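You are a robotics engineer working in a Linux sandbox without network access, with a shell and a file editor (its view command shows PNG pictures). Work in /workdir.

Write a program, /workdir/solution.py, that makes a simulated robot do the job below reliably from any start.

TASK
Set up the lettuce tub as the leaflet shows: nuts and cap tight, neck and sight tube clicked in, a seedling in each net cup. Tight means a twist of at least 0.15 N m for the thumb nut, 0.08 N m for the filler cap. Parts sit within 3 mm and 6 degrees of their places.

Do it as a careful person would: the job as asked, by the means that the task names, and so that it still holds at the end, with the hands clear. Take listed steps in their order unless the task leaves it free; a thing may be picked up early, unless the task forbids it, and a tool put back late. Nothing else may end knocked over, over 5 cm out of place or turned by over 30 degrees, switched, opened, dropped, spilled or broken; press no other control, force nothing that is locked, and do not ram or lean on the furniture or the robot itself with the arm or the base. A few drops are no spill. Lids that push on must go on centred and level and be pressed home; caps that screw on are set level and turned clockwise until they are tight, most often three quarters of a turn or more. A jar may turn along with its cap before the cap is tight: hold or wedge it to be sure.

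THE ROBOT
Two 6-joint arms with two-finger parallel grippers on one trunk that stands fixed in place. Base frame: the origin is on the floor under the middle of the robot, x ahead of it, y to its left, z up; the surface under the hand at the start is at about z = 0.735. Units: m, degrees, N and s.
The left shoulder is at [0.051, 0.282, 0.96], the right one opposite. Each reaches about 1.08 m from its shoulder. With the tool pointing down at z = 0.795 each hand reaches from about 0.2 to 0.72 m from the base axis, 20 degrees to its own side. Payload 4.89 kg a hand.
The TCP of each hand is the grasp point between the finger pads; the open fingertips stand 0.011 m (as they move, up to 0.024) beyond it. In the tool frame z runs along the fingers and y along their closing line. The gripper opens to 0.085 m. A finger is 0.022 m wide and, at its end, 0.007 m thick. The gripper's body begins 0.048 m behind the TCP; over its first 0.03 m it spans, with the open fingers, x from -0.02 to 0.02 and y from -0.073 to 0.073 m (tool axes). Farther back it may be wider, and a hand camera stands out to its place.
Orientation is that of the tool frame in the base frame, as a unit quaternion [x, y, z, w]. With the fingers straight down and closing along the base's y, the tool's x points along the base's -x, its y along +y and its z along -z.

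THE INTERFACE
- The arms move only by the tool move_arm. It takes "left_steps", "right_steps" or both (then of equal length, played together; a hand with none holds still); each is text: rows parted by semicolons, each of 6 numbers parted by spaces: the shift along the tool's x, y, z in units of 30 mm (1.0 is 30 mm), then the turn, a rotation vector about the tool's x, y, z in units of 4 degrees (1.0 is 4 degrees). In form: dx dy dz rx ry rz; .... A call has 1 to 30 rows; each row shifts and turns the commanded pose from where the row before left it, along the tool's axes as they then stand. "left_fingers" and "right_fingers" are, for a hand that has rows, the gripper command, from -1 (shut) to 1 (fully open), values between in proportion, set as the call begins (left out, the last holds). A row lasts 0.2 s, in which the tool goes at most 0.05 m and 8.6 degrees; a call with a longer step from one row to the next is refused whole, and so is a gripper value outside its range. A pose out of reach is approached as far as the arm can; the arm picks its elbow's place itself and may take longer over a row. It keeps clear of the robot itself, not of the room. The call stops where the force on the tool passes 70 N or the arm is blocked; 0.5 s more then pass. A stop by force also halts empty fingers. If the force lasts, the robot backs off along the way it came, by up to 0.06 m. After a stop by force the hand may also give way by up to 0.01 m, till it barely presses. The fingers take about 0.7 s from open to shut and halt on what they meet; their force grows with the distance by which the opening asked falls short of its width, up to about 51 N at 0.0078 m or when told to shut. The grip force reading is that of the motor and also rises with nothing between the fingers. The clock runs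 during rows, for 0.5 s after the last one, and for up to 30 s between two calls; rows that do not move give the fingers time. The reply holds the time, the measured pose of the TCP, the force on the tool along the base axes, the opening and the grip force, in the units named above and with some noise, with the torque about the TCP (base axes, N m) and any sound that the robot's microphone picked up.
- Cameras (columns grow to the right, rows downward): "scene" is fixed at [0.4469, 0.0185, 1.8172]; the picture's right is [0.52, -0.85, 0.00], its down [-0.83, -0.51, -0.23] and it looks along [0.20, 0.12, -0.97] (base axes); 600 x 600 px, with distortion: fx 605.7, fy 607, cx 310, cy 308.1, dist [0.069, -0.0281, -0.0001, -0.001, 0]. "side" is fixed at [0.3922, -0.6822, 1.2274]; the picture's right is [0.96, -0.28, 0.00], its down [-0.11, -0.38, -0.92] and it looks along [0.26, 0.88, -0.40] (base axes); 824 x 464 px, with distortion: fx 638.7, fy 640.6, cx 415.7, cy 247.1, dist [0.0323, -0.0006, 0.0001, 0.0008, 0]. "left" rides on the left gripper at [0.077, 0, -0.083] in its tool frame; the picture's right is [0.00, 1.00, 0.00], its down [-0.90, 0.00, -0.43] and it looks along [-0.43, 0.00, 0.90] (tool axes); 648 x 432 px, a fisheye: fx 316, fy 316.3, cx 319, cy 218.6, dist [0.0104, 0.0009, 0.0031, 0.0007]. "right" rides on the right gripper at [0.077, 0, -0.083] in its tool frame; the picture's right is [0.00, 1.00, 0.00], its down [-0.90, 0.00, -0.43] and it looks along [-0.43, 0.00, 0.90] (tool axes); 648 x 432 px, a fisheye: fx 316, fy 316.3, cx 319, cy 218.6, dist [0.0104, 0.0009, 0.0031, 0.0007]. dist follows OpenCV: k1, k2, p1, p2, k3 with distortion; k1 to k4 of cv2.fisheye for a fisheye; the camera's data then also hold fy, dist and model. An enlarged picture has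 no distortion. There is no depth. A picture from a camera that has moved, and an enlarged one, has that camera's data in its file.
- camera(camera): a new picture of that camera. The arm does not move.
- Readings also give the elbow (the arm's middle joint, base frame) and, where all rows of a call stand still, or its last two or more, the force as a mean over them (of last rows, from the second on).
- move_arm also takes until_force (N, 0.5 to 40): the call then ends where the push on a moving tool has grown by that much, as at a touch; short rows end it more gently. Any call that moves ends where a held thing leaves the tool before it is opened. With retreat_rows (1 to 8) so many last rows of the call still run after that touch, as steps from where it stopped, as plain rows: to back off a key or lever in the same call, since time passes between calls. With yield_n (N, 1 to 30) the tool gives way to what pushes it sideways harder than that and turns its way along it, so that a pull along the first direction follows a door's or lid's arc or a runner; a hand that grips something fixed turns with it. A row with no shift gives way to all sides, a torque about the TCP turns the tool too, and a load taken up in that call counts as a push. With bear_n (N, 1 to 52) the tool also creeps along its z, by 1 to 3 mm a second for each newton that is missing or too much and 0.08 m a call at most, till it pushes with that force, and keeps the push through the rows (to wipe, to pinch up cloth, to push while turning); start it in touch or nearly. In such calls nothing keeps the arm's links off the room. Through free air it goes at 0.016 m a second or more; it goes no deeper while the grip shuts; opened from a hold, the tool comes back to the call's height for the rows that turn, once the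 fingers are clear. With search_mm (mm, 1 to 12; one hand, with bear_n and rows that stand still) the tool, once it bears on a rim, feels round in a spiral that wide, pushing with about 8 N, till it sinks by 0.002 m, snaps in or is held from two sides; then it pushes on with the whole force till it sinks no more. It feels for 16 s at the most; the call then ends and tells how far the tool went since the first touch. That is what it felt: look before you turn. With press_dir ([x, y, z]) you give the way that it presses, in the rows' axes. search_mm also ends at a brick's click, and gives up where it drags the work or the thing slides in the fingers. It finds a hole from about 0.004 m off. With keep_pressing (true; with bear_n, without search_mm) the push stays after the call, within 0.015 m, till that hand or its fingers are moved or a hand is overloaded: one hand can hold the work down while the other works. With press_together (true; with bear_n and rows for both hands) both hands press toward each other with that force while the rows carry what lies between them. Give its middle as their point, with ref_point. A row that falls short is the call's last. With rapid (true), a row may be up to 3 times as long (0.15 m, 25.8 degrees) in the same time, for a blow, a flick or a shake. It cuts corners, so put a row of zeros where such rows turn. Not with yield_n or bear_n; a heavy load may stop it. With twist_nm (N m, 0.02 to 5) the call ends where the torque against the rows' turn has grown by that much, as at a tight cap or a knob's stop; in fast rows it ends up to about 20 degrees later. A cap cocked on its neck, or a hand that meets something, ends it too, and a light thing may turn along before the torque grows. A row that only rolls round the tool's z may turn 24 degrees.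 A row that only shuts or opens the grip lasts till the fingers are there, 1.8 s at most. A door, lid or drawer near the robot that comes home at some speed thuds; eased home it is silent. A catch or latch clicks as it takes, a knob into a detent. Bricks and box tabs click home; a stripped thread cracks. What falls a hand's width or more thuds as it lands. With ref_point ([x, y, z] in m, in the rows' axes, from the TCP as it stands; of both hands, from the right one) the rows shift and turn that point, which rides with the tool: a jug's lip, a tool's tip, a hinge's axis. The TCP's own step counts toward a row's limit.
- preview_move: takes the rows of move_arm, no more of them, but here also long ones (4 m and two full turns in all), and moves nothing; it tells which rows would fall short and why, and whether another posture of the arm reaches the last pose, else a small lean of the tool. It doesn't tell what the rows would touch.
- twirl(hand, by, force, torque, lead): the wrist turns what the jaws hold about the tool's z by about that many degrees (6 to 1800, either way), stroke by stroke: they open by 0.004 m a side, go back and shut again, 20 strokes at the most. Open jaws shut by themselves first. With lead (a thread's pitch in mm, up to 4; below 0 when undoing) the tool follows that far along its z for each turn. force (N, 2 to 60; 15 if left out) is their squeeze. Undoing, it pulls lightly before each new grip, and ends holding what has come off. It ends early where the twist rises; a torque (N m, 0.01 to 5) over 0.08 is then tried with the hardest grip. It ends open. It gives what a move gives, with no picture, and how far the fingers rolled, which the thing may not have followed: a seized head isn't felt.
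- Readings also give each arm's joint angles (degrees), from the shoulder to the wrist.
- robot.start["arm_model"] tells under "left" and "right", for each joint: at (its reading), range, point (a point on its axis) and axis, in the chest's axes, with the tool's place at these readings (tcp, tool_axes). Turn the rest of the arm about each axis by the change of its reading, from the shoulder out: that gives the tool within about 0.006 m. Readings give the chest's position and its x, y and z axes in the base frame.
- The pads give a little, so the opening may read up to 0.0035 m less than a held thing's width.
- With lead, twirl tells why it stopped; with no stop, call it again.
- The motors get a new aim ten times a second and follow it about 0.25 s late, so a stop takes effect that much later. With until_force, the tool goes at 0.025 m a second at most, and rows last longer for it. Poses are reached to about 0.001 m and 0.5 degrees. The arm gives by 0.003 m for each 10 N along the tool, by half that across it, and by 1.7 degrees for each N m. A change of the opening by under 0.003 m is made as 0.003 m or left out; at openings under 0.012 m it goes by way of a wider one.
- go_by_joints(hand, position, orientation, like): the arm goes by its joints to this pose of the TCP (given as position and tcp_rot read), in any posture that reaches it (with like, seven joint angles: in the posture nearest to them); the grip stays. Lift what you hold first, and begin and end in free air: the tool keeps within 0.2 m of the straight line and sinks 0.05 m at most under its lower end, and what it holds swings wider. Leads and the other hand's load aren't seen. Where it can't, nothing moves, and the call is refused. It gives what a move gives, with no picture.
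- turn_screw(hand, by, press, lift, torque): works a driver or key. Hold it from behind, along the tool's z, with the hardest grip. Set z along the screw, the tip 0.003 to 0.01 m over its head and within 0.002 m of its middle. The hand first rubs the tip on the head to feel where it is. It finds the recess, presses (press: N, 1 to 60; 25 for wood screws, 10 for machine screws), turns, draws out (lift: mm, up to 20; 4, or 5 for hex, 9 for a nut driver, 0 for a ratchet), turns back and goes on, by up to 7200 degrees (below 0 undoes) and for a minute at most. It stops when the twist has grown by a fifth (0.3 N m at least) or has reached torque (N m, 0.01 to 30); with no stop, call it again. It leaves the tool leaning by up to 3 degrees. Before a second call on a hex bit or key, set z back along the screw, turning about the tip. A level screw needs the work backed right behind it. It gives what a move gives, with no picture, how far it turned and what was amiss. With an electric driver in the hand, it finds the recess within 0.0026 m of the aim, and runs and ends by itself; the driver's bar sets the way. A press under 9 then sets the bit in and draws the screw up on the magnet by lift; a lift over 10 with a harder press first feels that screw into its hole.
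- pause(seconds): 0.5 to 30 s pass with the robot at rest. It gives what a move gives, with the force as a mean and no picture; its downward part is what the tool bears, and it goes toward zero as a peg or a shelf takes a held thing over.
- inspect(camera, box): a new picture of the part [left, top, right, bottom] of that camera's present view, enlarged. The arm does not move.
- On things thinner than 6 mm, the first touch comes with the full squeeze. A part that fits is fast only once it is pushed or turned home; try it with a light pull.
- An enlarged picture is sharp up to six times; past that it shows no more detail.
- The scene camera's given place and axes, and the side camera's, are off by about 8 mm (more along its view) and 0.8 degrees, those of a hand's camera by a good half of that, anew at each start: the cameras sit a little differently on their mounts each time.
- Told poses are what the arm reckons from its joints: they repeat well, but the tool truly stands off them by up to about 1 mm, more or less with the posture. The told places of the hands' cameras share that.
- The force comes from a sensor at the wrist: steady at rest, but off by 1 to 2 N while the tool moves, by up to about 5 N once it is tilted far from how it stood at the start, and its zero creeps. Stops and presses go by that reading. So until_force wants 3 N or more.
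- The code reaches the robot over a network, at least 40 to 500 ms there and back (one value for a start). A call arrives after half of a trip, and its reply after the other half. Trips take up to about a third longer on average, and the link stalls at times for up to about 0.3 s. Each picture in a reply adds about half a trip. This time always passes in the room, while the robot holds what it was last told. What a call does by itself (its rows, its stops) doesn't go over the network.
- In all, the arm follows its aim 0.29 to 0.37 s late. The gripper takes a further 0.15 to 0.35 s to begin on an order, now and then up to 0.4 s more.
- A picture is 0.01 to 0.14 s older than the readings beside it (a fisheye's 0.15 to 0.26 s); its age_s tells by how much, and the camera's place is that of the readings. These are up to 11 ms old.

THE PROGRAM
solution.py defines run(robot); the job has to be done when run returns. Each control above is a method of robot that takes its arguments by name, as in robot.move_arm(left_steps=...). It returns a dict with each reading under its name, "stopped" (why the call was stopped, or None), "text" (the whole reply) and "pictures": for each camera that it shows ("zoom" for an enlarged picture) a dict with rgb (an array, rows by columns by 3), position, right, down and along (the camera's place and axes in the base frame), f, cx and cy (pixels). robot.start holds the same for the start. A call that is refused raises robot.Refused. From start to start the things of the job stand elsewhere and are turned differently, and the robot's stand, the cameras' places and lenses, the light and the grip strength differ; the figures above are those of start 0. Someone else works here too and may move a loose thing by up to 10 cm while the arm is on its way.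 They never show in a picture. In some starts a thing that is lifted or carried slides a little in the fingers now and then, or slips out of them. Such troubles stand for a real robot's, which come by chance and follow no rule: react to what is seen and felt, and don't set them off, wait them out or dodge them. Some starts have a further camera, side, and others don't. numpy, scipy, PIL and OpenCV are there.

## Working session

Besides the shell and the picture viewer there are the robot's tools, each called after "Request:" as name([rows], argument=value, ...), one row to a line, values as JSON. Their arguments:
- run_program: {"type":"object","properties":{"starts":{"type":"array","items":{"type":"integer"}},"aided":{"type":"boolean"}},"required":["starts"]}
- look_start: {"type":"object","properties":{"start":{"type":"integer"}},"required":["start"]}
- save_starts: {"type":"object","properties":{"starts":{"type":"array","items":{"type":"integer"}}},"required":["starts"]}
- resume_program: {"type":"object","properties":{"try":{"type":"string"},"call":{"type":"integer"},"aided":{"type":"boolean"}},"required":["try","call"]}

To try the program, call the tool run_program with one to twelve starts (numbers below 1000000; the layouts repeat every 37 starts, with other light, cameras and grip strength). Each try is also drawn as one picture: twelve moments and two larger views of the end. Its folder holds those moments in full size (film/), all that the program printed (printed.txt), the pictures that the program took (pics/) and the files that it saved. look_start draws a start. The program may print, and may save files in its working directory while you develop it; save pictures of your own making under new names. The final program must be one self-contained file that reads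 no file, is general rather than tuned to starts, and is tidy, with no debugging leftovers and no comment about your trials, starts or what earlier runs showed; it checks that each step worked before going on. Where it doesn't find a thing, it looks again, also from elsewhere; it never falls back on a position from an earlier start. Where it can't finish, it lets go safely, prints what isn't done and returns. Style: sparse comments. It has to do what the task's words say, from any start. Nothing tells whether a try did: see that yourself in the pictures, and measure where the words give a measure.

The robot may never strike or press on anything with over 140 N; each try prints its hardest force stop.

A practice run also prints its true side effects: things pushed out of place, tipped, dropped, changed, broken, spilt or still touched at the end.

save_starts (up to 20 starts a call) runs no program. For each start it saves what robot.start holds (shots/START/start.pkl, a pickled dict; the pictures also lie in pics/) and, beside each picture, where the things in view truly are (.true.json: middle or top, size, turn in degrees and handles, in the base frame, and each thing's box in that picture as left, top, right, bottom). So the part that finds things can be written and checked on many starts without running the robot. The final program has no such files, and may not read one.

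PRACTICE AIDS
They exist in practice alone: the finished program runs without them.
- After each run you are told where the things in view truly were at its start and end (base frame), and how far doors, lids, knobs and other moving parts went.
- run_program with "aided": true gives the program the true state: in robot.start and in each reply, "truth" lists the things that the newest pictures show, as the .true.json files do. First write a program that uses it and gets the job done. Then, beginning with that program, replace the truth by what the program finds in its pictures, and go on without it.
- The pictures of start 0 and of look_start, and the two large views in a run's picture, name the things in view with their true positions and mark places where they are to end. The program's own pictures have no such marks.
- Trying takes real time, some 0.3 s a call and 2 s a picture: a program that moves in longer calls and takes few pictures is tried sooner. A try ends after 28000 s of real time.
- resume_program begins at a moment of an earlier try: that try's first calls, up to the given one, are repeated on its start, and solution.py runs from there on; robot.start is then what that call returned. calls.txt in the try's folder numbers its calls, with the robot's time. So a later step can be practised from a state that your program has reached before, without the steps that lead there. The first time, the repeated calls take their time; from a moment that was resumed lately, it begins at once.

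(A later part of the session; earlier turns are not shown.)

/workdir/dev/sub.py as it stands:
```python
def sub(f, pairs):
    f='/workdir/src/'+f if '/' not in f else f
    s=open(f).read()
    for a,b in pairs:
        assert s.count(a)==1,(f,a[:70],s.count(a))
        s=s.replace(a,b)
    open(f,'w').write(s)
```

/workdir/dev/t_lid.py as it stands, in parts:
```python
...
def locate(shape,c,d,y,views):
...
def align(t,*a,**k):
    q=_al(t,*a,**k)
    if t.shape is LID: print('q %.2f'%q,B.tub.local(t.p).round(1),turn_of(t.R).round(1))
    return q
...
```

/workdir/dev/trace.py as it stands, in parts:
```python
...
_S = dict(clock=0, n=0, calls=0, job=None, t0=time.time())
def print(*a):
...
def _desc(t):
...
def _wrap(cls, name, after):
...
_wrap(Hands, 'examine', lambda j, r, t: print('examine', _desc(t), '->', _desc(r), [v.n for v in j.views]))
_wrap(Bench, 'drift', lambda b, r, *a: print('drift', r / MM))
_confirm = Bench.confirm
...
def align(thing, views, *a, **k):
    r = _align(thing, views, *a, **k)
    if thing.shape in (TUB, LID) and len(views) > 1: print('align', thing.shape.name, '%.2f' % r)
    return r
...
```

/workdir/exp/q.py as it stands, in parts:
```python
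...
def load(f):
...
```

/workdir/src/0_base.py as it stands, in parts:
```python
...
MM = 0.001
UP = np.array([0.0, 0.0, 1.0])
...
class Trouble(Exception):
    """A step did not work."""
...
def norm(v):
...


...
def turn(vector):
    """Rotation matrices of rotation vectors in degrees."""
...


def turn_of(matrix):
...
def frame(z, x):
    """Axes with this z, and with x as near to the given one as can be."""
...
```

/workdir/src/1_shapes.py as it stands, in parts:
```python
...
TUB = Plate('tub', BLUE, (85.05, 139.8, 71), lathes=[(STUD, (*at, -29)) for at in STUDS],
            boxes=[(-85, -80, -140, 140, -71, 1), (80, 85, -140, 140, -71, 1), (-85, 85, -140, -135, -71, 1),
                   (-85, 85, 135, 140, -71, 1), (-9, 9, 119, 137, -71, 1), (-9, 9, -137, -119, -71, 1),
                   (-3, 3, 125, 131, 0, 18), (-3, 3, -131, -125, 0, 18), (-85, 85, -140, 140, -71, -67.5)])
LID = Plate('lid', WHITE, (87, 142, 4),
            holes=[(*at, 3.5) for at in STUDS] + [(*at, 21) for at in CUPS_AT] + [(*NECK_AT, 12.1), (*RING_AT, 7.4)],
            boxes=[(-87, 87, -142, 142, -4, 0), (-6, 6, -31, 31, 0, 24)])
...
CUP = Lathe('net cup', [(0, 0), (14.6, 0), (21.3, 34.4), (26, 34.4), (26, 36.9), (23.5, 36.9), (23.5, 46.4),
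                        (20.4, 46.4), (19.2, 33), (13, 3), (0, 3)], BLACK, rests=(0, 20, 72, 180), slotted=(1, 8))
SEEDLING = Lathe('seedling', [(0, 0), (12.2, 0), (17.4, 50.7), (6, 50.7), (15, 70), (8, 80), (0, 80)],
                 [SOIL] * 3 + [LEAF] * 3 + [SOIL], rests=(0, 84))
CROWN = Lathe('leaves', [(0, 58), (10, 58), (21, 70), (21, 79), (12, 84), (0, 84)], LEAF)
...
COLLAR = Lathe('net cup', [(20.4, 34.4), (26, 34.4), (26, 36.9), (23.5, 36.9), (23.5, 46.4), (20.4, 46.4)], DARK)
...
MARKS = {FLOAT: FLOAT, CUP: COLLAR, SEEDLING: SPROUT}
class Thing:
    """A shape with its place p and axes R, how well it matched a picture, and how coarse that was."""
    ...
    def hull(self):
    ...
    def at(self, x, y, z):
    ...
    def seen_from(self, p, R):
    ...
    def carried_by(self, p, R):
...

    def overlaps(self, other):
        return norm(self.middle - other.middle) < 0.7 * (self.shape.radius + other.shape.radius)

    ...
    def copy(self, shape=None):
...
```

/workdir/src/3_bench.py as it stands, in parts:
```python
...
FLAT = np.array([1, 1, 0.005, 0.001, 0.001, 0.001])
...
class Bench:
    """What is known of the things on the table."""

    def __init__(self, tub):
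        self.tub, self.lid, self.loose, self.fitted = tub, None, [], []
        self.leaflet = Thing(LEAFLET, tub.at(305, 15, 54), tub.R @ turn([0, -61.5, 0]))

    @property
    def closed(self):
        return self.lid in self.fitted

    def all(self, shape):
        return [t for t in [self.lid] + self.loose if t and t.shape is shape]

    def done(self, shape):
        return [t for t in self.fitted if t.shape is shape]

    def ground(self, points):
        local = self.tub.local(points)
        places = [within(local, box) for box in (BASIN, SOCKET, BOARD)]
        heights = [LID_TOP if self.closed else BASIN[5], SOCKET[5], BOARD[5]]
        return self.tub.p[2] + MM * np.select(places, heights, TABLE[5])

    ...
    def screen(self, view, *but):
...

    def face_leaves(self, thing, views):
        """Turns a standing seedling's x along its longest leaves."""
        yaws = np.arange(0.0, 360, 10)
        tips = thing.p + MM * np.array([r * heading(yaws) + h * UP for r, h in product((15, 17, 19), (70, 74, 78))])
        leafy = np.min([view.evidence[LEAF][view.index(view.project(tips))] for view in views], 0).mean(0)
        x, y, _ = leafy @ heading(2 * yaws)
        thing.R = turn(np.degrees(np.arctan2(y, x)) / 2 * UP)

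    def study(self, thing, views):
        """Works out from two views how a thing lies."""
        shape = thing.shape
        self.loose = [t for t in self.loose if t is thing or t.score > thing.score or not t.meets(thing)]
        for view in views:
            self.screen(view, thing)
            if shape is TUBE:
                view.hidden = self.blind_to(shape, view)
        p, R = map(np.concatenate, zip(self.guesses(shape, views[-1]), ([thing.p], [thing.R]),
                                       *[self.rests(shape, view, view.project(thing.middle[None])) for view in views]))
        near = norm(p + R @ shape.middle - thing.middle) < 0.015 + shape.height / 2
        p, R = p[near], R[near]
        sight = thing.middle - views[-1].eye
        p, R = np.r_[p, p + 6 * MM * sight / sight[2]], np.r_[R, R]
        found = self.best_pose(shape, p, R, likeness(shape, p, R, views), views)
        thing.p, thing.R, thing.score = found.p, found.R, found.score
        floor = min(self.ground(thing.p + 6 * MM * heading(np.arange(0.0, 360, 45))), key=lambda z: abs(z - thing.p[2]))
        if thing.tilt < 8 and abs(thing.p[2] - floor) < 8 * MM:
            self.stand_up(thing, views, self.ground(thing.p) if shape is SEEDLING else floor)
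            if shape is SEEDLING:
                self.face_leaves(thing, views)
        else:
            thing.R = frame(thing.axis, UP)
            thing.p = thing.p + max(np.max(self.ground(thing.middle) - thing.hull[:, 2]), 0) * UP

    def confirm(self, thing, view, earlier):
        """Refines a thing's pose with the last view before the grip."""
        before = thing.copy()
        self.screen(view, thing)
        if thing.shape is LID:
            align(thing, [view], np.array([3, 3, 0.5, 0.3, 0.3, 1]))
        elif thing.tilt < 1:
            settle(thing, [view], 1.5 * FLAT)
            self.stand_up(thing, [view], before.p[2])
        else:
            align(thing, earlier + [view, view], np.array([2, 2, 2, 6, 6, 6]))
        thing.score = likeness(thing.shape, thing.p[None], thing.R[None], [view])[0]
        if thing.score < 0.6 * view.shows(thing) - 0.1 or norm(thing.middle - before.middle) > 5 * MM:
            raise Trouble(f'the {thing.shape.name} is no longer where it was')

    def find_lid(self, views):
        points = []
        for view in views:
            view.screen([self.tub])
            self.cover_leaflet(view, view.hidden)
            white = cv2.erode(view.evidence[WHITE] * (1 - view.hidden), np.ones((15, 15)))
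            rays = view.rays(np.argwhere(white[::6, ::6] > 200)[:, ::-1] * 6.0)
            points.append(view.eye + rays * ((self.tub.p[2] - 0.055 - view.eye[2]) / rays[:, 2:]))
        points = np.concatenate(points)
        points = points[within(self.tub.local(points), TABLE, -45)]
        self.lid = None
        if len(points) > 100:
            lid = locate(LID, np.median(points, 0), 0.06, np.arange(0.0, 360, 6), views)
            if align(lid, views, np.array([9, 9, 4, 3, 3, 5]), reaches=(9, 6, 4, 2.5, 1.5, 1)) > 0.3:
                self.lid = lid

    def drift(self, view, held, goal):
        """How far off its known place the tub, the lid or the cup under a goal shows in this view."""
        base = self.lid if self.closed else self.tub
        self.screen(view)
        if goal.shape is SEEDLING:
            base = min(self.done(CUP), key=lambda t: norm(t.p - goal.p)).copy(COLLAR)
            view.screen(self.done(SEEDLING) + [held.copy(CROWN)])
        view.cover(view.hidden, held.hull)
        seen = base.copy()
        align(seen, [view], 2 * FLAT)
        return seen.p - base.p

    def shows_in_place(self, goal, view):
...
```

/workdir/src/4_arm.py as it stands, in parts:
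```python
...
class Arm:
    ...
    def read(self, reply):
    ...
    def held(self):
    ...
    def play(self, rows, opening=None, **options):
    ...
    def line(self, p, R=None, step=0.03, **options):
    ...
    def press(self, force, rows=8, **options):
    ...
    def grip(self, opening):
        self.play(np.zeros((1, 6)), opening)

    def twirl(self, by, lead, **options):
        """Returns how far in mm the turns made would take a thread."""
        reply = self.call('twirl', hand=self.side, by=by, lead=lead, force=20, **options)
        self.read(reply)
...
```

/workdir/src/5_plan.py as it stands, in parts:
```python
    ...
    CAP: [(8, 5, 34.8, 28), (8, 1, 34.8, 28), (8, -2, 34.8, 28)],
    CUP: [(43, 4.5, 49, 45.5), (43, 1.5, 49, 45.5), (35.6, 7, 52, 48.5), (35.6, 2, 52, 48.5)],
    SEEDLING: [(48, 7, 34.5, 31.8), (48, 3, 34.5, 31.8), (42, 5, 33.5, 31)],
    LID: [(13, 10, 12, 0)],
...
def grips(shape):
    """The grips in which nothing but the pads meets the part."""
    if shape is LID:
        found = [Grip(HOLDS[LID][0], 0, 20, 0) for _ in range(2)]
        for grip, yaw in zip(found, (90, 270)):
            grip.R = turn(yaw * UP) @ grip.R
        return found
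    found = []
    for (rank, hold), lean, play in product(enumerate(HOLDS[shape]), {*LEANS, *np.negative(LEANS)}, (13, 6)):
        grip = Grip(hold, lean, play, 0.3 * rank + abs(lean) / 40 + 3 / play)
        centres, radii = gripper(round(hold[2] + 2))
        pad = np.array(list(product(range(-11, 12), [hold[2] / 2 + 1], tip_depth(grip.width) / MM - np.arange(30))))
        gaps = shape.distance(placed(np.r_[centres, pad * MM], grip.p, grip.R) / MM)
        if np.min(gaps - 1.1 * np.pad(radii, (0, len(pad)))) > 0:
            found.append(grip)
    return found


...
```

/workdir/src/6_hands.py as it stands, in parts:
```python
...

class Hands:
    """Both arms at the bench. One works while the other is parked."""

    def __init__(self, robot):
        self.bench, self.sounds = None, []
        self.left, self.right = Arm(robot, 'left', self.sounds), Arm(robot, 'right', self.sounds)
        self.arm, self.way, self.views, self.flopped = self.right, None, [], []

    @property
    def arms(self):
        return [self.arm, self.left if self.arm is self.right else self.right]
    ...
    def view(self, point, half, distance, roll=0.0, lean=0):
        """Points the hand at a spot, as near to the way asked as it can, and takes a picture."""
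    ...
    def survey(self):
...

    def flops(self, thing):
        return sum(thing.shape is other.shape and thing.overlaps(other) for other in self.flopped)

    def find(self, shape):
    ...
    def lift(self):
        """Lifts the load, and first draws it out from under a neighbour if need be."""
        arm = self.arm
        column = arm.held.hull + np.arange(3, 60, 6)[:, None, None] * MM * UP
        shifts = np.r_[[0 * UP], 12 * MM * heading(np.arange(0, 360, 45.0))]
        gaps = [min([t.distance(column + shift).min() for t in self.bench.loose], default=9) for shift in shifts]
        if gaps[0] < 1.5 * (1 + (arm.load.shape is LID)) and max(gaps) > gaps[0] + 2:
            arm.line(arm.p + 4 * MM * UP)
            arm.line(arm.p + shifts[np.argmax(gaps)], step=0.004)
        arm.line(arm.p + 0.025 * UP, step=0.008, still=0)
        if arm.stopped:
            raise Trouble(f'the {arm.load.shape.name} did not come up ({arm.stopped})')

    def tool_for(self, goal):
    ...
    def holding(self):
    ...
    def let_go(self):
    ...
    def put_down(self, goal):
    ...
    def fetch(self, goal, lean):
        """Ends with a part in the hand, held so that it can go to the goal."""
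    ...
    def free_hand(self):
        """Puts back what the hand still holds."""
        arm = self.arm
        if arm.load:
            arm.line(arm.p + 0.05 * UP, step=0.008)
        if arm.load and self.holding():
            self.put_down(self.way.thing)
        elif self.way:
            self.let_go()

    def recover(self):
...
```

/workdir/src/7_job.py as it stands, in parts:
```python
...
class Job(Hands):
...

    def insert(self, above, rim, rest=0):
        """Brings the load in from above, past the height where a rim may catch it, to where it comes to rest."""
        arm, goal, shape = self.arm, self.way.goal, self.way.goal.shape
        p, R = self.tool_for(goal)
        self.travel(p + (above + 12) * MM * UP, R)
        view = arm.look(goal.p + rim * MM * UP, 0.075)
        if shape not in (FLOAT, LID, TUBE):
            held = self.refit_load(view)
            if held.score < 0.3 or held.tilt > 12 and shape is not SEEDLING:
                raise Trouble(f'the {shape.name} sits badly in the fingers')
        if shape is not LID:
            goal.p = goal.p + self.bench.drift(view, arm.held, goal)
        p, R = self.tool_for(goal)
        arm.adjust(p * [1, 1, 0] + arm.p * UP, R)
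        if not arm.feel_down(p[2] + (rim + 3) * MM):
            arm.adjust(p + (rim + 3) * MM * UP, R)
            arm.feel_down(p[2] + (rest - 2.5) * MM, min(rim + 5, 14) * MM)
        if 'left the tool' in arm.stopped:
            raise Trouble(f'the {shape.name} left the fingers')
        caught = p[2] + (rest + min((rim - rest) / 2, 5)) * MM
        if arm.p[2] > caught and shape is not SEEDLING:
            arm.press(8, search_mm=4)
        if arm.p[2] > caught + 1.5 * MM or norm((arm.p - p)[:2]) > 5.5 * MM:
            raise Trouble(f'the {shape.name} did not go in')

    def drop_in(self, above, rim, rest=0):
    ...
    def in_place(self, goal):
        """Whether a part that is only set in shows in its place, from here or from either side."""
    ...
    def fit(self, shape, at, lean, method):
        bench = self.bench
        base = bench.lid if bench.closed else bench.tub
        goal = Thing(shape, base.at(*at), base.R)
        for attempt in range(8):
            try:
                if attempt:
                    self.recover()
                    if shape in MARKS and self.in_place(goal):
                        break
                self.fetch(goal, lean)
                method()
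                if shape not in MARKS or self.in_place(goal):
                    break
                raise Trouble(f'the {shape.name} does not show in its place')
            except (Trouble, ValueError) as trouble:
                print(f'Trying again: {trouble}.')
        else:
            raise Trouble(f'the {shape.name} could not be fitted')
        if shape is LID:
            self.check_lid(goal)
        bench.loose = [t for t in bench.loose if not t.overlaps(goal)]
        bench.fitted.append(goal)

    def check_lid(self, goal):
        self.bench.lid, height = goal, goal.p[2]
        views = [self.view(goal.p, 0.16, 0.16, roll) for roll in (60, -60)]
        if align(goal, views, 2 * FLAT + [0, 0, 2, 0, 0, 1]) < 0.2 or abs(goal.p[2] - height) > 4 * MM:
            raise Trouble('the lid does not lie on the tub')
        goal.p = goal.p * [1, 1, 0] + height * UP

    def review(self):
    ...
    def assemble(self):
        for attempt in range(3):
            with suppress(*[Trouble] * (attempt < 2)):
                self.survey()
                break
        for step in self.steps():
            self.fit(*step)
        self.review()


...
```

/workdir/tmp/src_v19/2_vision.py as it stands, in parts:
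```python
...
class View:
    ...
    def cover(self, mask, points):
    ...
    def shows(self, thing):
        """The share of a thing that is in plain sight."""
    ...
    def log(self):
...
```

```bash
cd /workdir && cat dev/t_drift.py dev/lab.py dev/t_soil.py dev/t_lid2.py; ls runs runs/020* | head -80
```

```text
exec(open('dev/show.py').read().split("if __name__")[0])
import re
ims=[]
for run in sys.argv[1:]:
    R=records(run); print(run)
    for n,r in R.items():
        if not r['state']['cams'][r['side']][4] or not r['state']['bench']['lid']: continue
        v,B=restore(r)
        if not B.closed or v.load.shape is SEEDLING or v.tool_p[2]>B.tub.p[2]+0.13: continue
        held=v.load.carried_by(v.tool_p,v.tool_R); c=r['centre']; loc=B.lid.local(c)
        B.screen(v); v.cover(v.hidden,held.hull); out=[]
        for slack,reaches in ((2*FLAT,(3,2,1.2,.8,.6)),(np.array([3,3,.005,.001,.001,1]),(6,4,2.5,1.5,1,.7)),(np.array([3,3,1.5,.001,.001,1]),(6,4,2.5,1.5,1,.7))):
            s=B.lid.copy(); q=align(s,[v],slack,reaches=reaches); d=(s.at(*loc)-c)/MM
            out.append('%5.1f %5.1f %4.1f y%5.2f q%.2f'%(*d,turn_of(s.R@B.lid.R.T)[2],q))
        print('  ',n,r['side'][0],held.shape.name[-4:],' | '.join(out))
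import sys, glob, pickle, json, time
sys.path.insert(0,'.')
exec(''.join(open(f).read() for f in sorted(glob.glob('/workdir/src/*.py'))))
from tools_sheet import sheet
np.set_printoptions(precision=2,suppress=True,linewidth=170)
def truth(st):
    T=[]
    for c in ('scene','left','right'):
        for t in json.load(open(f'shots/{st}/pics/000_{c}.true.json'))['things']:
            if not any(t['centre']==u['centre'] for u in T): T.append(t)
    return T
def draw(view,things,size=480,crop=None,spots=False):
    im=np.clip(view.rgb[...,::-1],0,255).astype(np.uint8).copy()
    im[view.blind]=im[view.blind]*0.7+np.array([60,0,0])
    k=size/im.shape[0]; o=np.zeros(2)
    if crop is not None:
        uv=view.project(crop.shape.edges(crop.p,crop.R,view.eye)[0]); lo,hi=uv.min(0),uv.max(0); r=(hi-lo).max()*0.7; k=size/2/r; o=(lo+hi)/2-r
    M=np.array([[k,0,-k*o[0]],[0,k,-k*o[1]]]); im=cv2.warpAffine(im,M,(size,size),flags=cv2.INTER_CUBIC if k>1 else cv2.INTER_LINEAR)
    for t in things:
        X,T,N,C=t.shape.edges(t.p,t.R,view.eye)
        for p,n in zip(view.project(X),norm(N)):
            if np.abs(p).max()<1e4: cv2.circle(im,tuple(np.round((M@[*p,1])*16).astype(int)),12,(255,0,255) if n>0 else (255,255,0),-1,cv2.LINE_AA,4)
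        if crop is None:
            p=M@[*view.project(t.middle),1]
            if np.abs(p).max()<1e4: cv2.putText(im,'%s %.2f'%(t.shape.name.split()[-1][:4],t.score),tuple(p.astype(int)),0,0.4,(0,0,255),1,cv2.LINE_AA)
    return im
def draw_match(view,t,reach,size=640,crop=None,gain=1):
    im=draw(view,[],size,crop); k=size/view.rgb.shape[0]; o=np.zeros(2)
    if crop is not None:
        uv=view.project(crop.shape.edges(crop.p,crop.R,view.eye)[0]); lo,hi=uv.min(0),uv.max(0); r=(hi-lo).max()*0.7; k=size/2/r; o=(lo+hi)/2-r
    X,n,w,_=match(t,view,reach); g=dot(n,X-view.eye)
    a=(view.project(X)-o)*k; b=(view.project(X-gain*g[:,None]*n)-o)*k
    for p,q,ww in zip(a,b,w):
        P,Q=[tuple(np.round(z*16).astype(int)) for z in(p,q)]; col=(0,255,255) if ww>.5 else (0,128,255) if ww>.2 else (0,0,255)
        cv2.circle(im,P,12,(255,0,255),-1,cv2.LINE_AA,4)
        if ww>0: cv2.line(im,P,Q,col,1,cv2.LINE_AA,4)
    return im
PAL=np.array([(60,60,60),(0,0,0),(30,70,130),(60,230,120),(0,130,0),(0,255,255),(0,128,255),(255,255,255),(255,60,0)])
def evmap(v):
    e=v.evidence[:9]/255*~v.blind; e[DARK]*=0.6; k=e.argmax(0); m=e.max(0)[...,None]
    return (PAL[k]*m+np.array([200,150,200])*(1-m)).astype(np.uint8)
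def load11(st):
    cal=pickle.load(open('tmp/cal.pkl','rb')); casts=pickle.load(open('tmp/casts.pkl','rb')); cams={}
    for side in ('left','right'):
        cam=cams[side]=Camera(); cam.shift,cam.twist,c,R=cal[st,side]; cam.cast=casts[st,side]
    L=pickle.load(open(f'runs/011_start{st}/log.pkl','rb'))
    return (lambda i: View(L[i]['pic'],cams[L[i]['side']],L[i]['w'])), Thing(TUB,*cal[st,'left'][2:])
SHAPES={s.name:s for s in (TUB,LID,LEAFLET,FLOAT,NUT,TUBE,NECK,CAP,CUP,SEEDLING)}
def records(run):
    out={}
    with open(f'/workdir/runs/{run}/views.pkl','rb') as f:
        while True:
            try: r=pickle.load(f); out[r['n']]=r
            except EOFError: return out
def mk(t):
    if not t: return None
    x=Thing(SHAPES[t[0]],t[1],t[2]); x.score,x.grain=t[3:5]; return x
def restore(r,state=None):
    s=state or r['state']; cam=Camera(); cam.shift,cam.twist,cam.cast,bias,load=s['cams'][r['side']]
    pic=dict(r['pic']); pic['rgb']=cv2.imdecode(pic['rgb'],1); v=View(pic,cam,r['w']); v.n=r['n']; v.load=mk(load); v.truth=r['truth']
    b=s['bench']; B=None
    if b:
        B=Bench(mk(b['tub'])); B.lid=mk(b['lid']); B.leaflet=mk(b['leaflet']); B.loose=[mk(t) for t in b['loose']]
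        B.fitted=[B.lid if t[0]=='lid' else mk(t) for t in b['fitted']]
    return v,B
class Rb: start={s+k:v for s in('left','right') for k,v in {'_position':[0,0,0],'_tcp_rot':[0,1,0,0],'_ft_force':[0,0,0],'_gripper_width':0.085,'_grasp_force':0}.items()}
ARMS={s:Arm(Rb,s,[]) for s in('left','right')}
# chroma of true seedling plugs and of the board beside them, per run
exec(open('dev/lab.py').read())
for run in sys.argv[1:]:
    R=records(run); rows=[]
    for n,r in R.items():
        if not r['state']['bench'] or n<17 or not r['truth']: continue
        T=[t for t in r['truth'] if 'seedl' in t['name'] and t['tilt']<3 and t['centre'][2]<0.8 and norm(np.array(t['centre'])-r['centre'])<0.012]
        if not T: continue
        v,B=restore(r); t=Thing(SEEDLING,np.array(T[0]['centre'])-0.042*UP,np.eye(3))
        pts,col=SEEDLING.spots(t.p[None],t.R[None],v.eye); m=col[0,:48]==SOIL; idx=v.index(v.project(pts[0,:48][m]))
        lg=v.log()-v.camera.cast; l=lg.mean(-1); l=l-np.percentile(l[~v.blind][::7],70)
        red,blue=(lg[...,0]-lg[...,1])[idx],(lg[...,2]-lg[...,1])[idx]; c,s,_=heading(-43)
        rows.append((r['side']=='left',np.median(c*red+s*blue),np.median(c*blue-s*red),np.median(l[idx]),v.evidence[SOIL][idx].mean()/255))
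    rows=np.array(rows)
    for side in (0,1):
        x=rows[rows[:,0]==side] if len(rows) else []
        if len(x): print(run,'RL'[side],len(x),'along',np.percentile(x[:,1],[0,50,100]).round(2),'across',np.percentile(x[:,2],[0,50,100]).round(2),'light',np.percentile(x[:,3],[0,50,100]).round(1),'ev',np.percentile(x[:,4],[0,50,100]).round(2))
exec(open('dev/show.py').read().split("if __name__")[0])
import re
for run in sys.argv[1:]:
    R=records(run)
    ns=[n for n,r in R.items() if r['state']['bench'] and r['state']['bench']['lid'] and len(r['state']['bench']['fitted'])==1 and norm(r['state']['bench']['lid'][1]-r['state']['bench']['tub'][1])<0.02][:2]
    V=[restore(R[n])[0] for n in ns]; B=restore(R[ns[0]])[1]; out=[]
    for reaches in ((3,2,1.2,.8,.6),(6,4,2.5,1.5)):
        t=B.lid.copy(); q=align(t,V,np.array([3,3,3,1,1,1]),reaches=reaches); out.append('q%.2f %s %s'%(q,B.tub.local(t.p).round(1),turn_of(t.R@B.tub.R.T).round(1)))
    print(run,ns,*out)
runs:
002_start0
003_start0
004_start3
005_start0
006_start0
007_start0
008_start0
009_start0
010_start0
010_start1
010_start2
010_start3
011_start0
011_start1
011_start10
011_start11
011_start2
011_start3
011_start4
011_start5
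011_start6
011_start7
011_start8
011_start9
012_start0
012_start6
013_start0
013_start6
014_start0
014_start1
014_start2
014_start3
015_start2
015_start3
016_start3
017_start0
017_start1
017_start10
017_start11
017_start2
017_start3
017_start4
017_start5
017_start6
017_start7
017_start8
017_start9
018_start4
019_start0
019_start1
019_start10
019_start11
019_start2
019_start3
019_start5
019_start6
019_start7
019_start8
019_start9
020_start1
020_start10
020_start2
020_start3
020_start5
020_start8
020_start9
021_start10
021_start2
021_start3
021_start5
021_start6

runs/020_start1:
calls.txt
film
film.png
log.txt
pics
printed.txt
```

```bash
cd /workdir && cat > dev/t_slide.py <<'E'
import re,glob,sys,numpy as np,collections
rows=collections.defaultdict(list)
for f in sorted(glob.glob('runs/0[12][0-9]_start*/log.txt')):
    if f[5:8] not in ('019','020'): continue
    for l in open(f):
        m=re.search(r'load (\w+)@.* s(-?[\d.]+) \[(.*?)\] \[(.*?)\] shows ([\d.]+) view (\d+)',l)
        if m: rows[m[1]].append((f[5:-8],int(m[6]),float(m[2]),np.array(m[3].split(),float),np.array(m[4].split(),float)))
np.set_printoptions(precision=1,suppress=True)
for k,v in rows.items():
    d=np.array([r[3] for r in v]); print(k,len(v),'median',np.median(d,0),'sd',d.std(0))
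    for r in v:
        if np.abs(r[3]-np.median(d,0)).max()>2 or r[2]<0.5: print('    ',*r)
E
python3 dev/t_slide.py; grep -h -i -e slid -e slip runs/0{19,20}*/printed.txt runs/0{19,20}*/log.txt | cut -c1-220 | head
```

```text
float 12 median [ 0.2 -0.4  0.2] sd [3.  0.3 1.3]
     019_start0 22 0.68 [6.3 0.1 2.6] [ -0.1 -22.6  -0. ]
     019_start3 22 0.72 [-3.1 -1.1 -0.8] [  0.6 -11.    0. ]
     019_start6 25 0.25 [-1.5 -0.3  1.4] [-0.1 -0.8 -0.1]
     019_start6 29 0.71 [ 4.9 -0.3  2.5] [  0.  -19.1  -0.1]
     019_start7 22 0.68 [ 6.2 -0.1  3. ] [ -0.2 -22.4   0.3]
lid 11 median [0.  0.2 0.1] sd [0.2 0.2 0.7]
     019_start6 34 0.67 [0.1 0.1 2.5] [-0.1  0.1  0.2]
nut 48 median [-2.3 -0.   2.6] sd [1.1 0.3 1.3]
     019_start0 56 0.47 [-0.4  0.1 -1.2] [-0.  -3.3  0. ]
     019_start10 33 0.75 [-0.3  0.   0.3] [ 0.  -0.8 -0.1]
     019_start10 41 0.61 [-0.5 -0.7  0.1] [ 0.1 -1.7  0.2]
     019_start10 45 0.56 [-2.3 -0.5  0.2] [-0.   5.2  0.1]
     019_start10 53 0.68 [-1.  -0.5  0.1] [-0.2  3.   0. ]
     019_start10 57 0.58 [-0.8  0.  -0.7] [ 0.2 -0.1  0.1]
     019_start5 45 0.65 [0.1 0.2 0.6] [-0.   2.5  0. ]
     020_start5 33 0.75 [-0.   0.1  0.7] [0.6 2.6 0. ]
     020_start5 41 0.72 [0.5 0.1 0.1] [-2.2  0.5 -0.3]
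cup 86 median [-1.1  0.   1.9] sd [0.4 0.3 0.8]
     020_start5 105 0.8 [-1.2 -0.1  5.7] [-0.1 -0.   0.1]
tube 83 median [ 0.1  0.2 -0.8] sd [0.5 0.2 1. ]
     019_start0 75 0.77 [-0.9 -0.1  1.8] [-0.1 -0.3  0.1]
     019_start0 79 0.37 [-0.5 -0.   0.3] [ 0.  -0.  -0.1]
     019_start0 83 0.5 [1.9 0.1 2. ] [-0.2 -8.7 -0.1]
     019_start1 107 0.57 [ 1.1 -0.2  2.9] [ 0.1 -7.2  0.1]
     019_start3 272 0.31 [ 1. -0. -3.] [-0.1 11.9  0.1]
     019_start5 64 0.38 [ 0.7  0.1 -0.6] [-0.1 -1.   0. ]
     019_start6 58 0.49 [-0.  -0.1  0.2] [ 0.  -4.1  0.1]
     019_start7 82 0.42 [-0.3  0.5 -0.3] [-0.  -1.3  0. ]
     019_start8 52 0.5 [-0.5 -0.   1.9] [-0.2 -0.7  0.1]
     019_start9 61 0.53 [ 0.5 -0.   1.4] [-0.  -6.1  0.1]
neck 81 median [-0.8  0.2  0.8] sd [0.6 0.3 1. ]
     019_start3 373 0.76 [ 0.8 -0.1 -2.5] [  0.  -12.5   0. ]
     019_start6 75 0.77 [ 1.1 -0.3 -3. ] [-0.1  1.  -0.1]
     020_start9 54 0.75 [-0.8  0.1 -2.4] [-0.1 -8.2  0.2]
cap 65 median [0.3 0.  0.1] sd [1.2 0.2 1.3]
     019_start0 93 0.88 [ 1.2 -0.2 -2.5] [0.  9.7 0.1]
     019_start5 79 0.52 [-6.3 -0.1 -4.2] [ 0.   0.3 -0. ]
     019_start5 88 0.61 [-4.6 -0.3 -1.5] [-0.1 -4.5  0.1]
     019_start5 128 0.86 [ 1.4  0.3 -3.1] [-0.   8.7 -0.1]
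     019_start5 136 0.9 [ 1.6 -0.  -2.4] [-0.2  3.2  0. ]
     019_start5 144 0.88 [ 1.3  0.  -2.8] [-0.1  4.1 -0.2]
     019_start5 156 0.88 [ 1.4  0.2 -2.3] [-0.1  8.8 -0. ]
     019_start5 180 0.86 [ 1.3  0.1 -2.6] [ 0.   9.1 -0. ]
     019_start5 200 0.86 [ 1.6  0.2 -2.3] [-0.1  9.3  0.1]
     019_start5 257 0.86 [ 1.2  0.1 -2.1] [0.  1.4 0. ]
     019_start6 84 0.9 [ 1.7  0.2 -2.5] [0.1 0.9 0.1]
seedling 141 median [-1.5  0.   1.4] sd [2.  0.3 1.9]
     019_start1 157 0.73 [-5.8  0.  -1.2] [-0.1 -2.2  0. ]
     019_start1 178 0.56 [-3.  -0.1  4. ] [0.  0.8 0.1]
     019_start1 184 0.55 [-3.7  0.1  2. ] [-0.3  0.7  0.1]
     019_start1 190 0.61 [-2.4 -0.2  3.8] [ 0.1  1.1 -0.2]
     019_start11 106 0.81 [-2.6  0.2  3.7] [-0.3  1.2 -0.1]
     019_start6 129 0.41 [-2.2  0.1  3.6] [0.3 1.6 0. ]
     019_start6 140 0.47 [-2.4 -1.4  0.9] [  0.3 -15.4  -0.1]
     019_start8 116 0.75 [-6.5  0.9 -0.3] [ 0.2 11.5 -0.1]
     019_start8 135 0.77 [-1.9  0.9  4.7] [-0.4  1.3  0.1]
     019_start9 141 0.74 [-3.1  0.2  4.8] [ 0.2  1.9 -0.2]
     019_start9 156 0.72 [-3.8 -0.1  3.2] [0.1 2.5 0. ]
     020_start1 460 0.73 [-3.9 -0.1  3.5] [0.1 4.  0. ]
     020_start10 92 0.76 [-4.7  0.2  5.3] [0.1 3.5 0.1]
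     020_start10 97 0.76 [-4.3  0.   3.8] [ 0.1  3.  -0.1]
     020_start10 102 0.77 [-2.8  0.2  4.6] [-0.3  1.4  0.1]
     020_start10 112 0.72 [-5.   0.3  5.4] [0.2 4.7 0.1]
     020_start2 170 0.74 [-4.5 -0.1  3.6] [-0.   3.7  0. ]
     020_start2 175 0.76 [-4.5  0.1  3.1] [-0.2  3.6 -0.1]
     020_start2 180 0.74 [-4.6 -0.1  3. ] [0.3 3.6 0.1]
     020_start2 185 0.73 [-5.3 -0.3  5.9] [-0.1  3.7  0.1]
     020_start3 103 0.06 [-0.1 -0.1 -0.1] [-0.1  0.7 -0.1]
     020_start3 104 0.07 [-2.9  0.1 -0.6] [0.  1.2 0. ]
     020_start3 112 0.06 [-0.2  0.  -0.7] [-0.1  0.7 -0.1]
     020_start3 113 0.05 [-1.6  0.  -0.3] [ 0.1 -2.7 -0. ]
     020_start3 121 0.03 [-0.7 -0.  -0.1] [0.1 1.2 0. ]
     020_start3 122 0.06 [-1.8  0.  -0.2] [ 0.1 -1.7  0.1]
     020_start3 130 0.74 [-5.4  0.4  5.9] [-0.   3.9  0.1]
     020_start3 145 0.75 [-5.2  0.3  6.2] [ 0.1  4.6 -0.1]
     020_start3 155 -0.04 [-1.1  0.1 -0.6] [ 0.1  2.6 -0. ]
     020_start3 156 0.0 [ 0.8 -0.2 -0.1] [ 0.1  5.8 -0. ]
     020_start3 164 -0.03 [-0.9 -0.1 -1.1] [0.1 2.  0. ]
     020_start3 165 0.02 [ 0.3 -0.3 -0.2] [-0.3  2.8 -0.1]
     020_start3 173 -0.05 [-0.3  0.  -0.3] [0.  1.1 0.1]
     020_start3 174 0.01 [ 0.1 -0.1 -0.8] [0.1 3.4 0. ]
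     020_start3 182 -0.03 [ 0.7 -0.3  1.1] [0.1 4.5 0.2]
     020_start3 183 0.01 [ 0.1 -0.1 -0.5] [0.  4.9 0. ]
     020_start3 191 -0.02 [ 0.4 -0.2  0.9] [ 0.1  6.1 -0.2]
     020_start3 192 0.0 [-0.8 -0.1 -0.3] [-0.1  7.1  0. ]
     020_start3 200 -0.05 [-1.5 -0.1 -0.4] [-0.   1.2  0. ]
     020_start3 201 -0.0 [-0.2 -0.2 -0.4] [ 0.1  4.1 -0.1]
     020_start3 209 -0.03 [0.1 0.  1.6] [-0.1  5.1 -0.1]
     020_start3 210 0.01 [-0.9 -0.1  0.2] [-0.2  2.9  0. ]
     020_start3 218 -0.05 [-0.2  0.  -0.5] [-0.   3.6  0.1]
     020_start3 219 -0.0 [ 0.5 -0.2 -0.3] [-0.2  2.6 -0. ]
     020_start5 118 0.62 [-3.2  0.2  5.1] [0.1 0.5 0.2]
     020_start5 123 0.2 [-0.1 -0.1 -2.6] [ 0.2  2.3 -0.2]
     020_start5 124 0.14 [ 6.  -1.1 -1.1] [ 0.4  0.5 -0.2]
     020_start5 137 0.14 [-1.6  0.1 -2.2] [ 0.   0.6 -0.1]
     020_start5 138 0.08 [0.6 0.  0.5] [-0.2 -3.8  0. ]
     020_start5 146 0.74 [-6.5 -0.1  6.6] [0.  4.1 0.1]
     020_start5 151 0.66 [-5.2  0.2  2.9] [ 0.2  2.  -0.1]
     020_start5 156 0.1 [ 0.6 -0.2 -0.2] [0.1 1.2 0. ]
     020_start5 157 0.01 [ 3.4 -0.8 -0.7] [0.1 5.3 0. ]
     020_start5 165 0.69 [-5.6 -0.2  6.1] [ 0.1  2.3 -0.1]
     020_start5 171 0.02 [ 1.3 -0.   0.3] [ 0.1  6.6 -0.1]
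     020_start5 172 0.05 [1.6 0.3 0.4] [-0.2 15.   0. ]
     020_start5 180 0.01 [1.6 0.1 0.6] [-0.1  4.2 -0. ]
     020_start5 181 0.05 [ 1.1  0.2 -0. ] [-0.1 13.6  0. ]
     020_start5 189 -0.03 [0.  0.  0.7] [-0.1 -2.2  0. ]
     020_start5 190 0.05 [ 1.9  0.2 -0. ] [-0.  13.6 -0.1]
     020_start5 198 0.03 [ 2.2 -0.1  1.4] [ 0.1  5.5 -0.2]
     020_start5 199 0.05 [0.8 0.4 0.7] [ 0.2 14.5  0. ]
     020_start5 207 -0.0 [ 0.9 -0.   0.2] [-0.1  5.2 -0.1]
     020_start5 208 0.05 [ 1.7  0.2 -0.3] [-0.2 13.7 -0.1]
     020_start5 216 0.02 [ 1.1 -0.   0.5] [-0.2  6.5 -0.1]
     020_start5 217 -0.0 [ 3.1  0.4 -0.2] [-0.1  8.   0. ]
     020_start5 225 -0.0 [ 0.6 -0.1  0.4] [-0.1  4.2  0.1]
     020_start5 226 0.05 [ 0.1  0.2 -0.7] [0.  8.4 0.1]
     020_start5 234 -0.0 [1.6 0.1 0.1] [ 0.1  7.  -0.1]
     020_start5 235 0.01 [2.4 0.3 1.1] [0.1 8.4 0. ]
     020_start8 99 0.66 [-2.5  0.3  3.8] [ 0.3  1.4 -0. ]
     020_start9 109 0.71 [-2.2 -0.   4.8] [-0.1  1.4 -0. ]
     020_start9 124 0.72 [-5.7 -0.1  5.4] [0.  4.6 0.1]
     020_start9 129 0.8 [-5.6 -0.2  6.7] [-0.1  3.5  0.1]
```

```bash
cd /workdir && cp -r src tmp/src_v20 && cat > /tmp/e1.py <<'E'
exec(open('dev/sub.py').read())
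sub('5_plan.py',[
("CUP: [(43, 4.5, 49, 45.5), (43, 1.5, 49, 45.5), (35.6, 7, 52, 48.5), (35.6, 2, 52, 48.5)],",
 "CUP: [(43, 4.5, 49, 45), (43, 1.5, 49, 45), (35.6, 7, 52, 46.5), (35.6, 2, 52, 46.5)],"),
("SEEDLING: [(48, 7, 34.5, 31.8), (48, 3, 34.5, 31.8), (42, 5, 33.5, 31)],",
 "SEEDLING: [(48, 7, 34.5, 32.3), (48, 3, 34.5, 32.3), (42, 5, 33.5, 32.3)],"),
])
sub('4_arm.py',[
("""        self.play(np.zeros((1, 6)), opening)

    def twirl""","""        self.play(np.zeros((1, 6)), opening)
        if self.stopped:
            self.play(np.zeros((1, 6)), opening)

    def twirl"""),
])
sub('1_shapes.py',[
("""    def overlaps(self, other):""","""    def move_with(self, before, after):
        moved = self.seen_from(before.p, before.R).carried_by(after.p, after.R)
        self.p, self.R = moved.p, moved.R

    def overlaps(self, other):"""),
])
sub('3_bench.py',[
("""    def ground(self, points):""","""    @property
    def base(self):
        return self.lid if self.closed else self.tub

    def goal(self, shape, at):
        return Thing(shape, self.base.at(*at), self.base.R)

    def ground(self, points):"""),
("""            thing.R = frame(thing.axis, UP)
            thing.p = thing.p + max(np.max(self.ground(thing.middle) - thing.hull[:, 2]), 0) * UP
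""","""            thing.R = frame(thing.axis, UP)
            self.unsink(thing)
"""),
("""    def face_leaves(self, thing, views):""","""    def unsink(self, thing):
        thing.p = thing.p + max(np.max(self.ground(thing.middle) - thing.hull[:, 2]), 0) * UP

    def face_leaves(self, thing, views):"""),
("""        if thing.score < 0.6 * view.shows(thing) - 0.1 or norm(thing.middle - before.middle) > 5 * MM:
""","""        if thing.shape is not LID and thing.tilt >= 1:
            self.unsink(thing)
        if thing.score < 0.6 * view.shows(thing) - 0.1 or norm(thing.middle - before.middle) > 5 * MM:
"""),
("""            lid = locate(LID, np.median(points, 0), 0.06, np.arange(0.0, 360, 6), views)
            if align(lid, views, np.array([9, 9, 4, 3, 3, 5]), reaches=(9, 6, 4, 2.5, 1.5, 1)) > 0.3:
                self.lid = lid
""","""            lid = locate(LID, np.median(points, 0), 0.09, np.arange(0.0, 360, 6), views)
            rating = align(lid, views, np.array([9, 9, 4, 3, 3, 5]), reaches=(9, 6, 4, 2.5, 1.5, 1))
            if lid.score + 0.2 * rating > 0.7:
                self.lid = lid
"""),
('''    def drift(self, view, held, goal):
        """How far off its known place the tub, the lid or the cup under a goal shows in this view."""
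        base = self.lid if self.closed else self.tub
        self.screen(view)
        if goal.shape is SEEDLING:
            base = min(self.done(CUP), key=lambda t: norm(t.p - goal.p)).copy(COLLAR)
            view.screen(self.done(SEEDLING) + [held.copy(CROWN)])
        view.cover(view.hidden, held.hull)
        seen = base.copy()
        align(seen, [view], 2 * FLAT)
        return seen.p - base.p
''','''    def track(self, goal, view, held):
        """Moves a goal with the cup, the lid or the tub that it lies in, to where a view shows that."""
        if goal.shape is SEEDLING:
            base, riders = min(self.done(CUP), key=lambda t: norm(t.p - goal.p)).copy(COLLAR), [goal]
            slack, reaches = 2 * FLAT, (3, 2, 1.2, 0.8, 0.6)
            view.screen(self.done(SEEDLING) + [held.copy(CROWN)])
        else:
            base, riders = self.base.copy(), self.fitted + [goal]
            slack, reaches = 3 * FLAT + [0, 0, 1.5, 0, 0, 1], (6, 4, 2.5, 1.5, 1, 0.7)
            self.screen(view)
        view.cover(view.hidden, held.hull)
        seen = base.copy()
        if align(seen, [view], slack, reaches=reaches) > 0.5 or goal.shape is SEEDLING:
            seen.p = seen.p * [1, 1, 0] + base.p * UP
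            for thing in riders:
                thing.move_with(base, seen)
'''),
])
sub('6_hands.py',[
("self.arm, self.way, self.views, self.flopped = self.right, None, [], []",
 "self.arm, self.way, self.views, self.flopped, self.slipped = self.right, None, [], [], []"),
("""    def flops(self, thing):
        return sum(thing.shape is other.shape and thing.overlaps(other) for other in self.flopped)
""","""    def flops(self, thing):
        return tally(thing, self.flopped)
"""),
("""

class Hands:""","""

def tally(thing, records):
    return sum(thing.shape is other.shape and thing.overlaps(other) for other in records)


class Hands:"""),
("""        if shape is SEEDLING:
            arm.grip(grip.ask + 4.5 * MM)
        arm.grip(grip.ask)
""","""        ask = grip.ask
        if shape is SEEDLING:
            ask -= 1.2 * MM * min(tally(thing, self.slipped) + (thing.tilt > 1), 2)
            arm.grip(ask + 4.5 * MM)
        arm.grip(ask)
"""),
("""            arm.line(arm.p + shifts[np.argmax(gaps)], step=0.004)
""","""            arm.line(arm.p + shifts[np.argmax(gaps)], step=0.004)
            self.way.thing.p = self.way.thing.p + shifts[np.argmax(gaps)]
"""),
("""        if arm.load and self.holding():
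            self.put_down(self.way.thing)
        elif self.way:
            self.let_go()
""","""            if self.holding():
                return self.put_down(self.way.thing)
            self.slipped.append(self.way.thing.copy())
        if self.way:
            self.let_go()
"""),
])
sub('7_job.py',[
('''    def insert(self, above, rim, rest=0):
        """Brings the load in from above, past the height where a rim may catch it, to where it comes to rest."""
        arm, goal, shape = self.arm, self.way.goal, self.way.goal.shape
        p, R = self.tool_for(goal)
''','''    def aim(self, above, rim):
        """Holds the load over its goal, and checks both in a picture."""
        arm, goal, shape = self.arm, self.way.goal, self.way.goal.shape
        p, R = self.tool_for(goal)
'''),
('''            goal.p = goal.p + self.bench.drift(view, arm.held, goal)
        p, R = self.tool_for(goal)
        arm.adjust''','''            self.bench.track(goal, view, arm.held)

    def lower(self, p, R, rim, rest):
        """Lowers the load past the height where a rim may catch it. Tells whether it came to rest in place."""
        arm, shape = self.arm, self.arm.load.shape
        arm.adjust'''),
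('''        if arm.p[2] > caught and shape is not SEEDLING:
            arm.press(8, search_mm=4)
        if arm.p[2] > caught + 1.5 * MM or norm((arm.p - p)[:2]) > 5.5 * MM:
            raise Trouble(f'the {shape.name} did not go in')
''','''        for _ in range(2):
            if arm.p[2] > caught and norm((arm.p - p)[:2]) < 4 * MM and shape is not SEEDLING:
                arm.press(8, search_mm=4)
        return arm.p[2] < caught + 1.5 * MM and norm((arm.p - p)[:2]) < 5.5 * MM

    def insert(self, above, rim, rest=0):
        arm = self.arm
        for twist in (0, 0.7, -0.7):
            self.aim(above, rim)
            p, R = self.tool_for(self.way.goal)
            if self.lower(p, turn(twist * UP) @ R, rim, rest):
                return
            arm.line(arm.p * [1, 1, 0] + (p + (above + 12) * MM) * UP, step=0.008)
        raise Trouble(f'the {arm.load.shape.name} did not go in')
'''),
('''        base = bench.lid if bench.closed else bench.tub
        goal = Thing(shape, base.at(*at), base.R)
''',''),
('''                    if shape in MARKS and self.in_place(goal):
                        break
                self.fetch(goal, lean)
                method()
                if shape not in MARKS or self.in_place(goal):
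''','''                    if shape in MARKS and self.in_place(bench.goal(shape, at)):
                        break
                self.fetch(bench.goal(shape, at), lean)
                method()
                if shape not in MARKS or self.in_place(bench.goal(shape, at)):
'''),
('''        if shape is LID:
            self.check_lid(goal)
''','''        goal = bench.goal(shape, at)
        if shape is LID:
            self.check_lid(goal)
'''),
('''        self.bench.lid, height = goal, goal.p[2]
        views = [self.view(goal.p, 0.16, 0.16, roll) for roll in (60, -60)]
        if align(goal, views, 2 * FLAT + [0, 0, 2, 0, 0, 1]) < 0.2 or abs(goal.p[2] - height) > 4 * MM:
            raise Trouble('the lid does not lie on the tub')
        goal.p = goal.p * [1, 1, 0] + height * UP
''','''        self.bench.lid, seen = goal, goal.copy()
        views = [self.view(goal.p, 0.16, 0.16, roll) for roll in (60, -60)]
        rating = align(seen, views, np.array([3, 3, 3, 1, 1, 1]), reaches=(6, 4, 2.5, 1.5))
        if rating < 0.3 or seen.p[2] - goal.p[2] > 5 * MM or seen.tilt > 2.5:
            raise Trouble('the lid does not lie on the tub')
        goal.p, goal.R = seen.p * [1, 1, 0] + goal.p * UP, frame(UP, seen.R[:, 0])
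'''),
('''        for attempt in range(3):
            with suppress(*[Trouble] * (attempt < 2)):
                self.survey()
                break
        for step''','''        for _ in range(2):
            with suppress(Trouble):
                self.survey()
                break
        else:
            self.survey()
        for step'''),
])
sub('dev/trace.py',[
("_wrap(Bench, 'drift', lambda b, r, *a: print('drift', r / MM))",
"""_track = Bench.track
def _t(b, goal, view, held):
    p = goal.p; _track(b, goal, view, held); print('track', (goal.p - p) / MM, 'yaw %.2f' % turn_of(b.base.R @ b.tub.R.T)[2], 'view', view.n)
Bench.track = _t"""),
("if thing.shape in (TUB, LID) and len(views) > 1: print('align', thing.shape.name, '%.2f' % r)",
 "if thing.shape in (TUB, LID): print('align', thing.shape.name, '%.2f' % r, _desc(thing) if _S['job'].bench else '')"),
])
E
python3 /tmp/e1.py && ./build.sh dev/trace.py && cat dev/t_lid.py
```

```text
1708 solution.py
exec(open('dev/show.py').read().split("if __name__")[0])
_loc=locate
def locate(shape,c,d,y,views):
    t=_loc(shape,c,d,y,views); print('     centre',B.tub.local(c).round(),'->',B.tub.local(t.p).round(),turn_of(t.R).round(),'%.2f'%t.score,end=' '); return t
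_al=align
def align(t,*a,**k):
    q=_al(t,*a,**k)
    if t.shape is LID: print('q %.2f'%q,B.tub.local(t.p).round(1),turn_of(t.R).round(1))
    return q
for run in sys.argv[1:]:
    R=records(run); st=R[21]['state']; print(run)
    V=[restore(R[n],st)[0] for n in (7,8,9)]; B=restore(R[21],st)[1]
    B.find_lid(V)
    if run=='020_start1':
        for n in (24,8,9): B.find_lid([restore(R[n],st)[0]])
```

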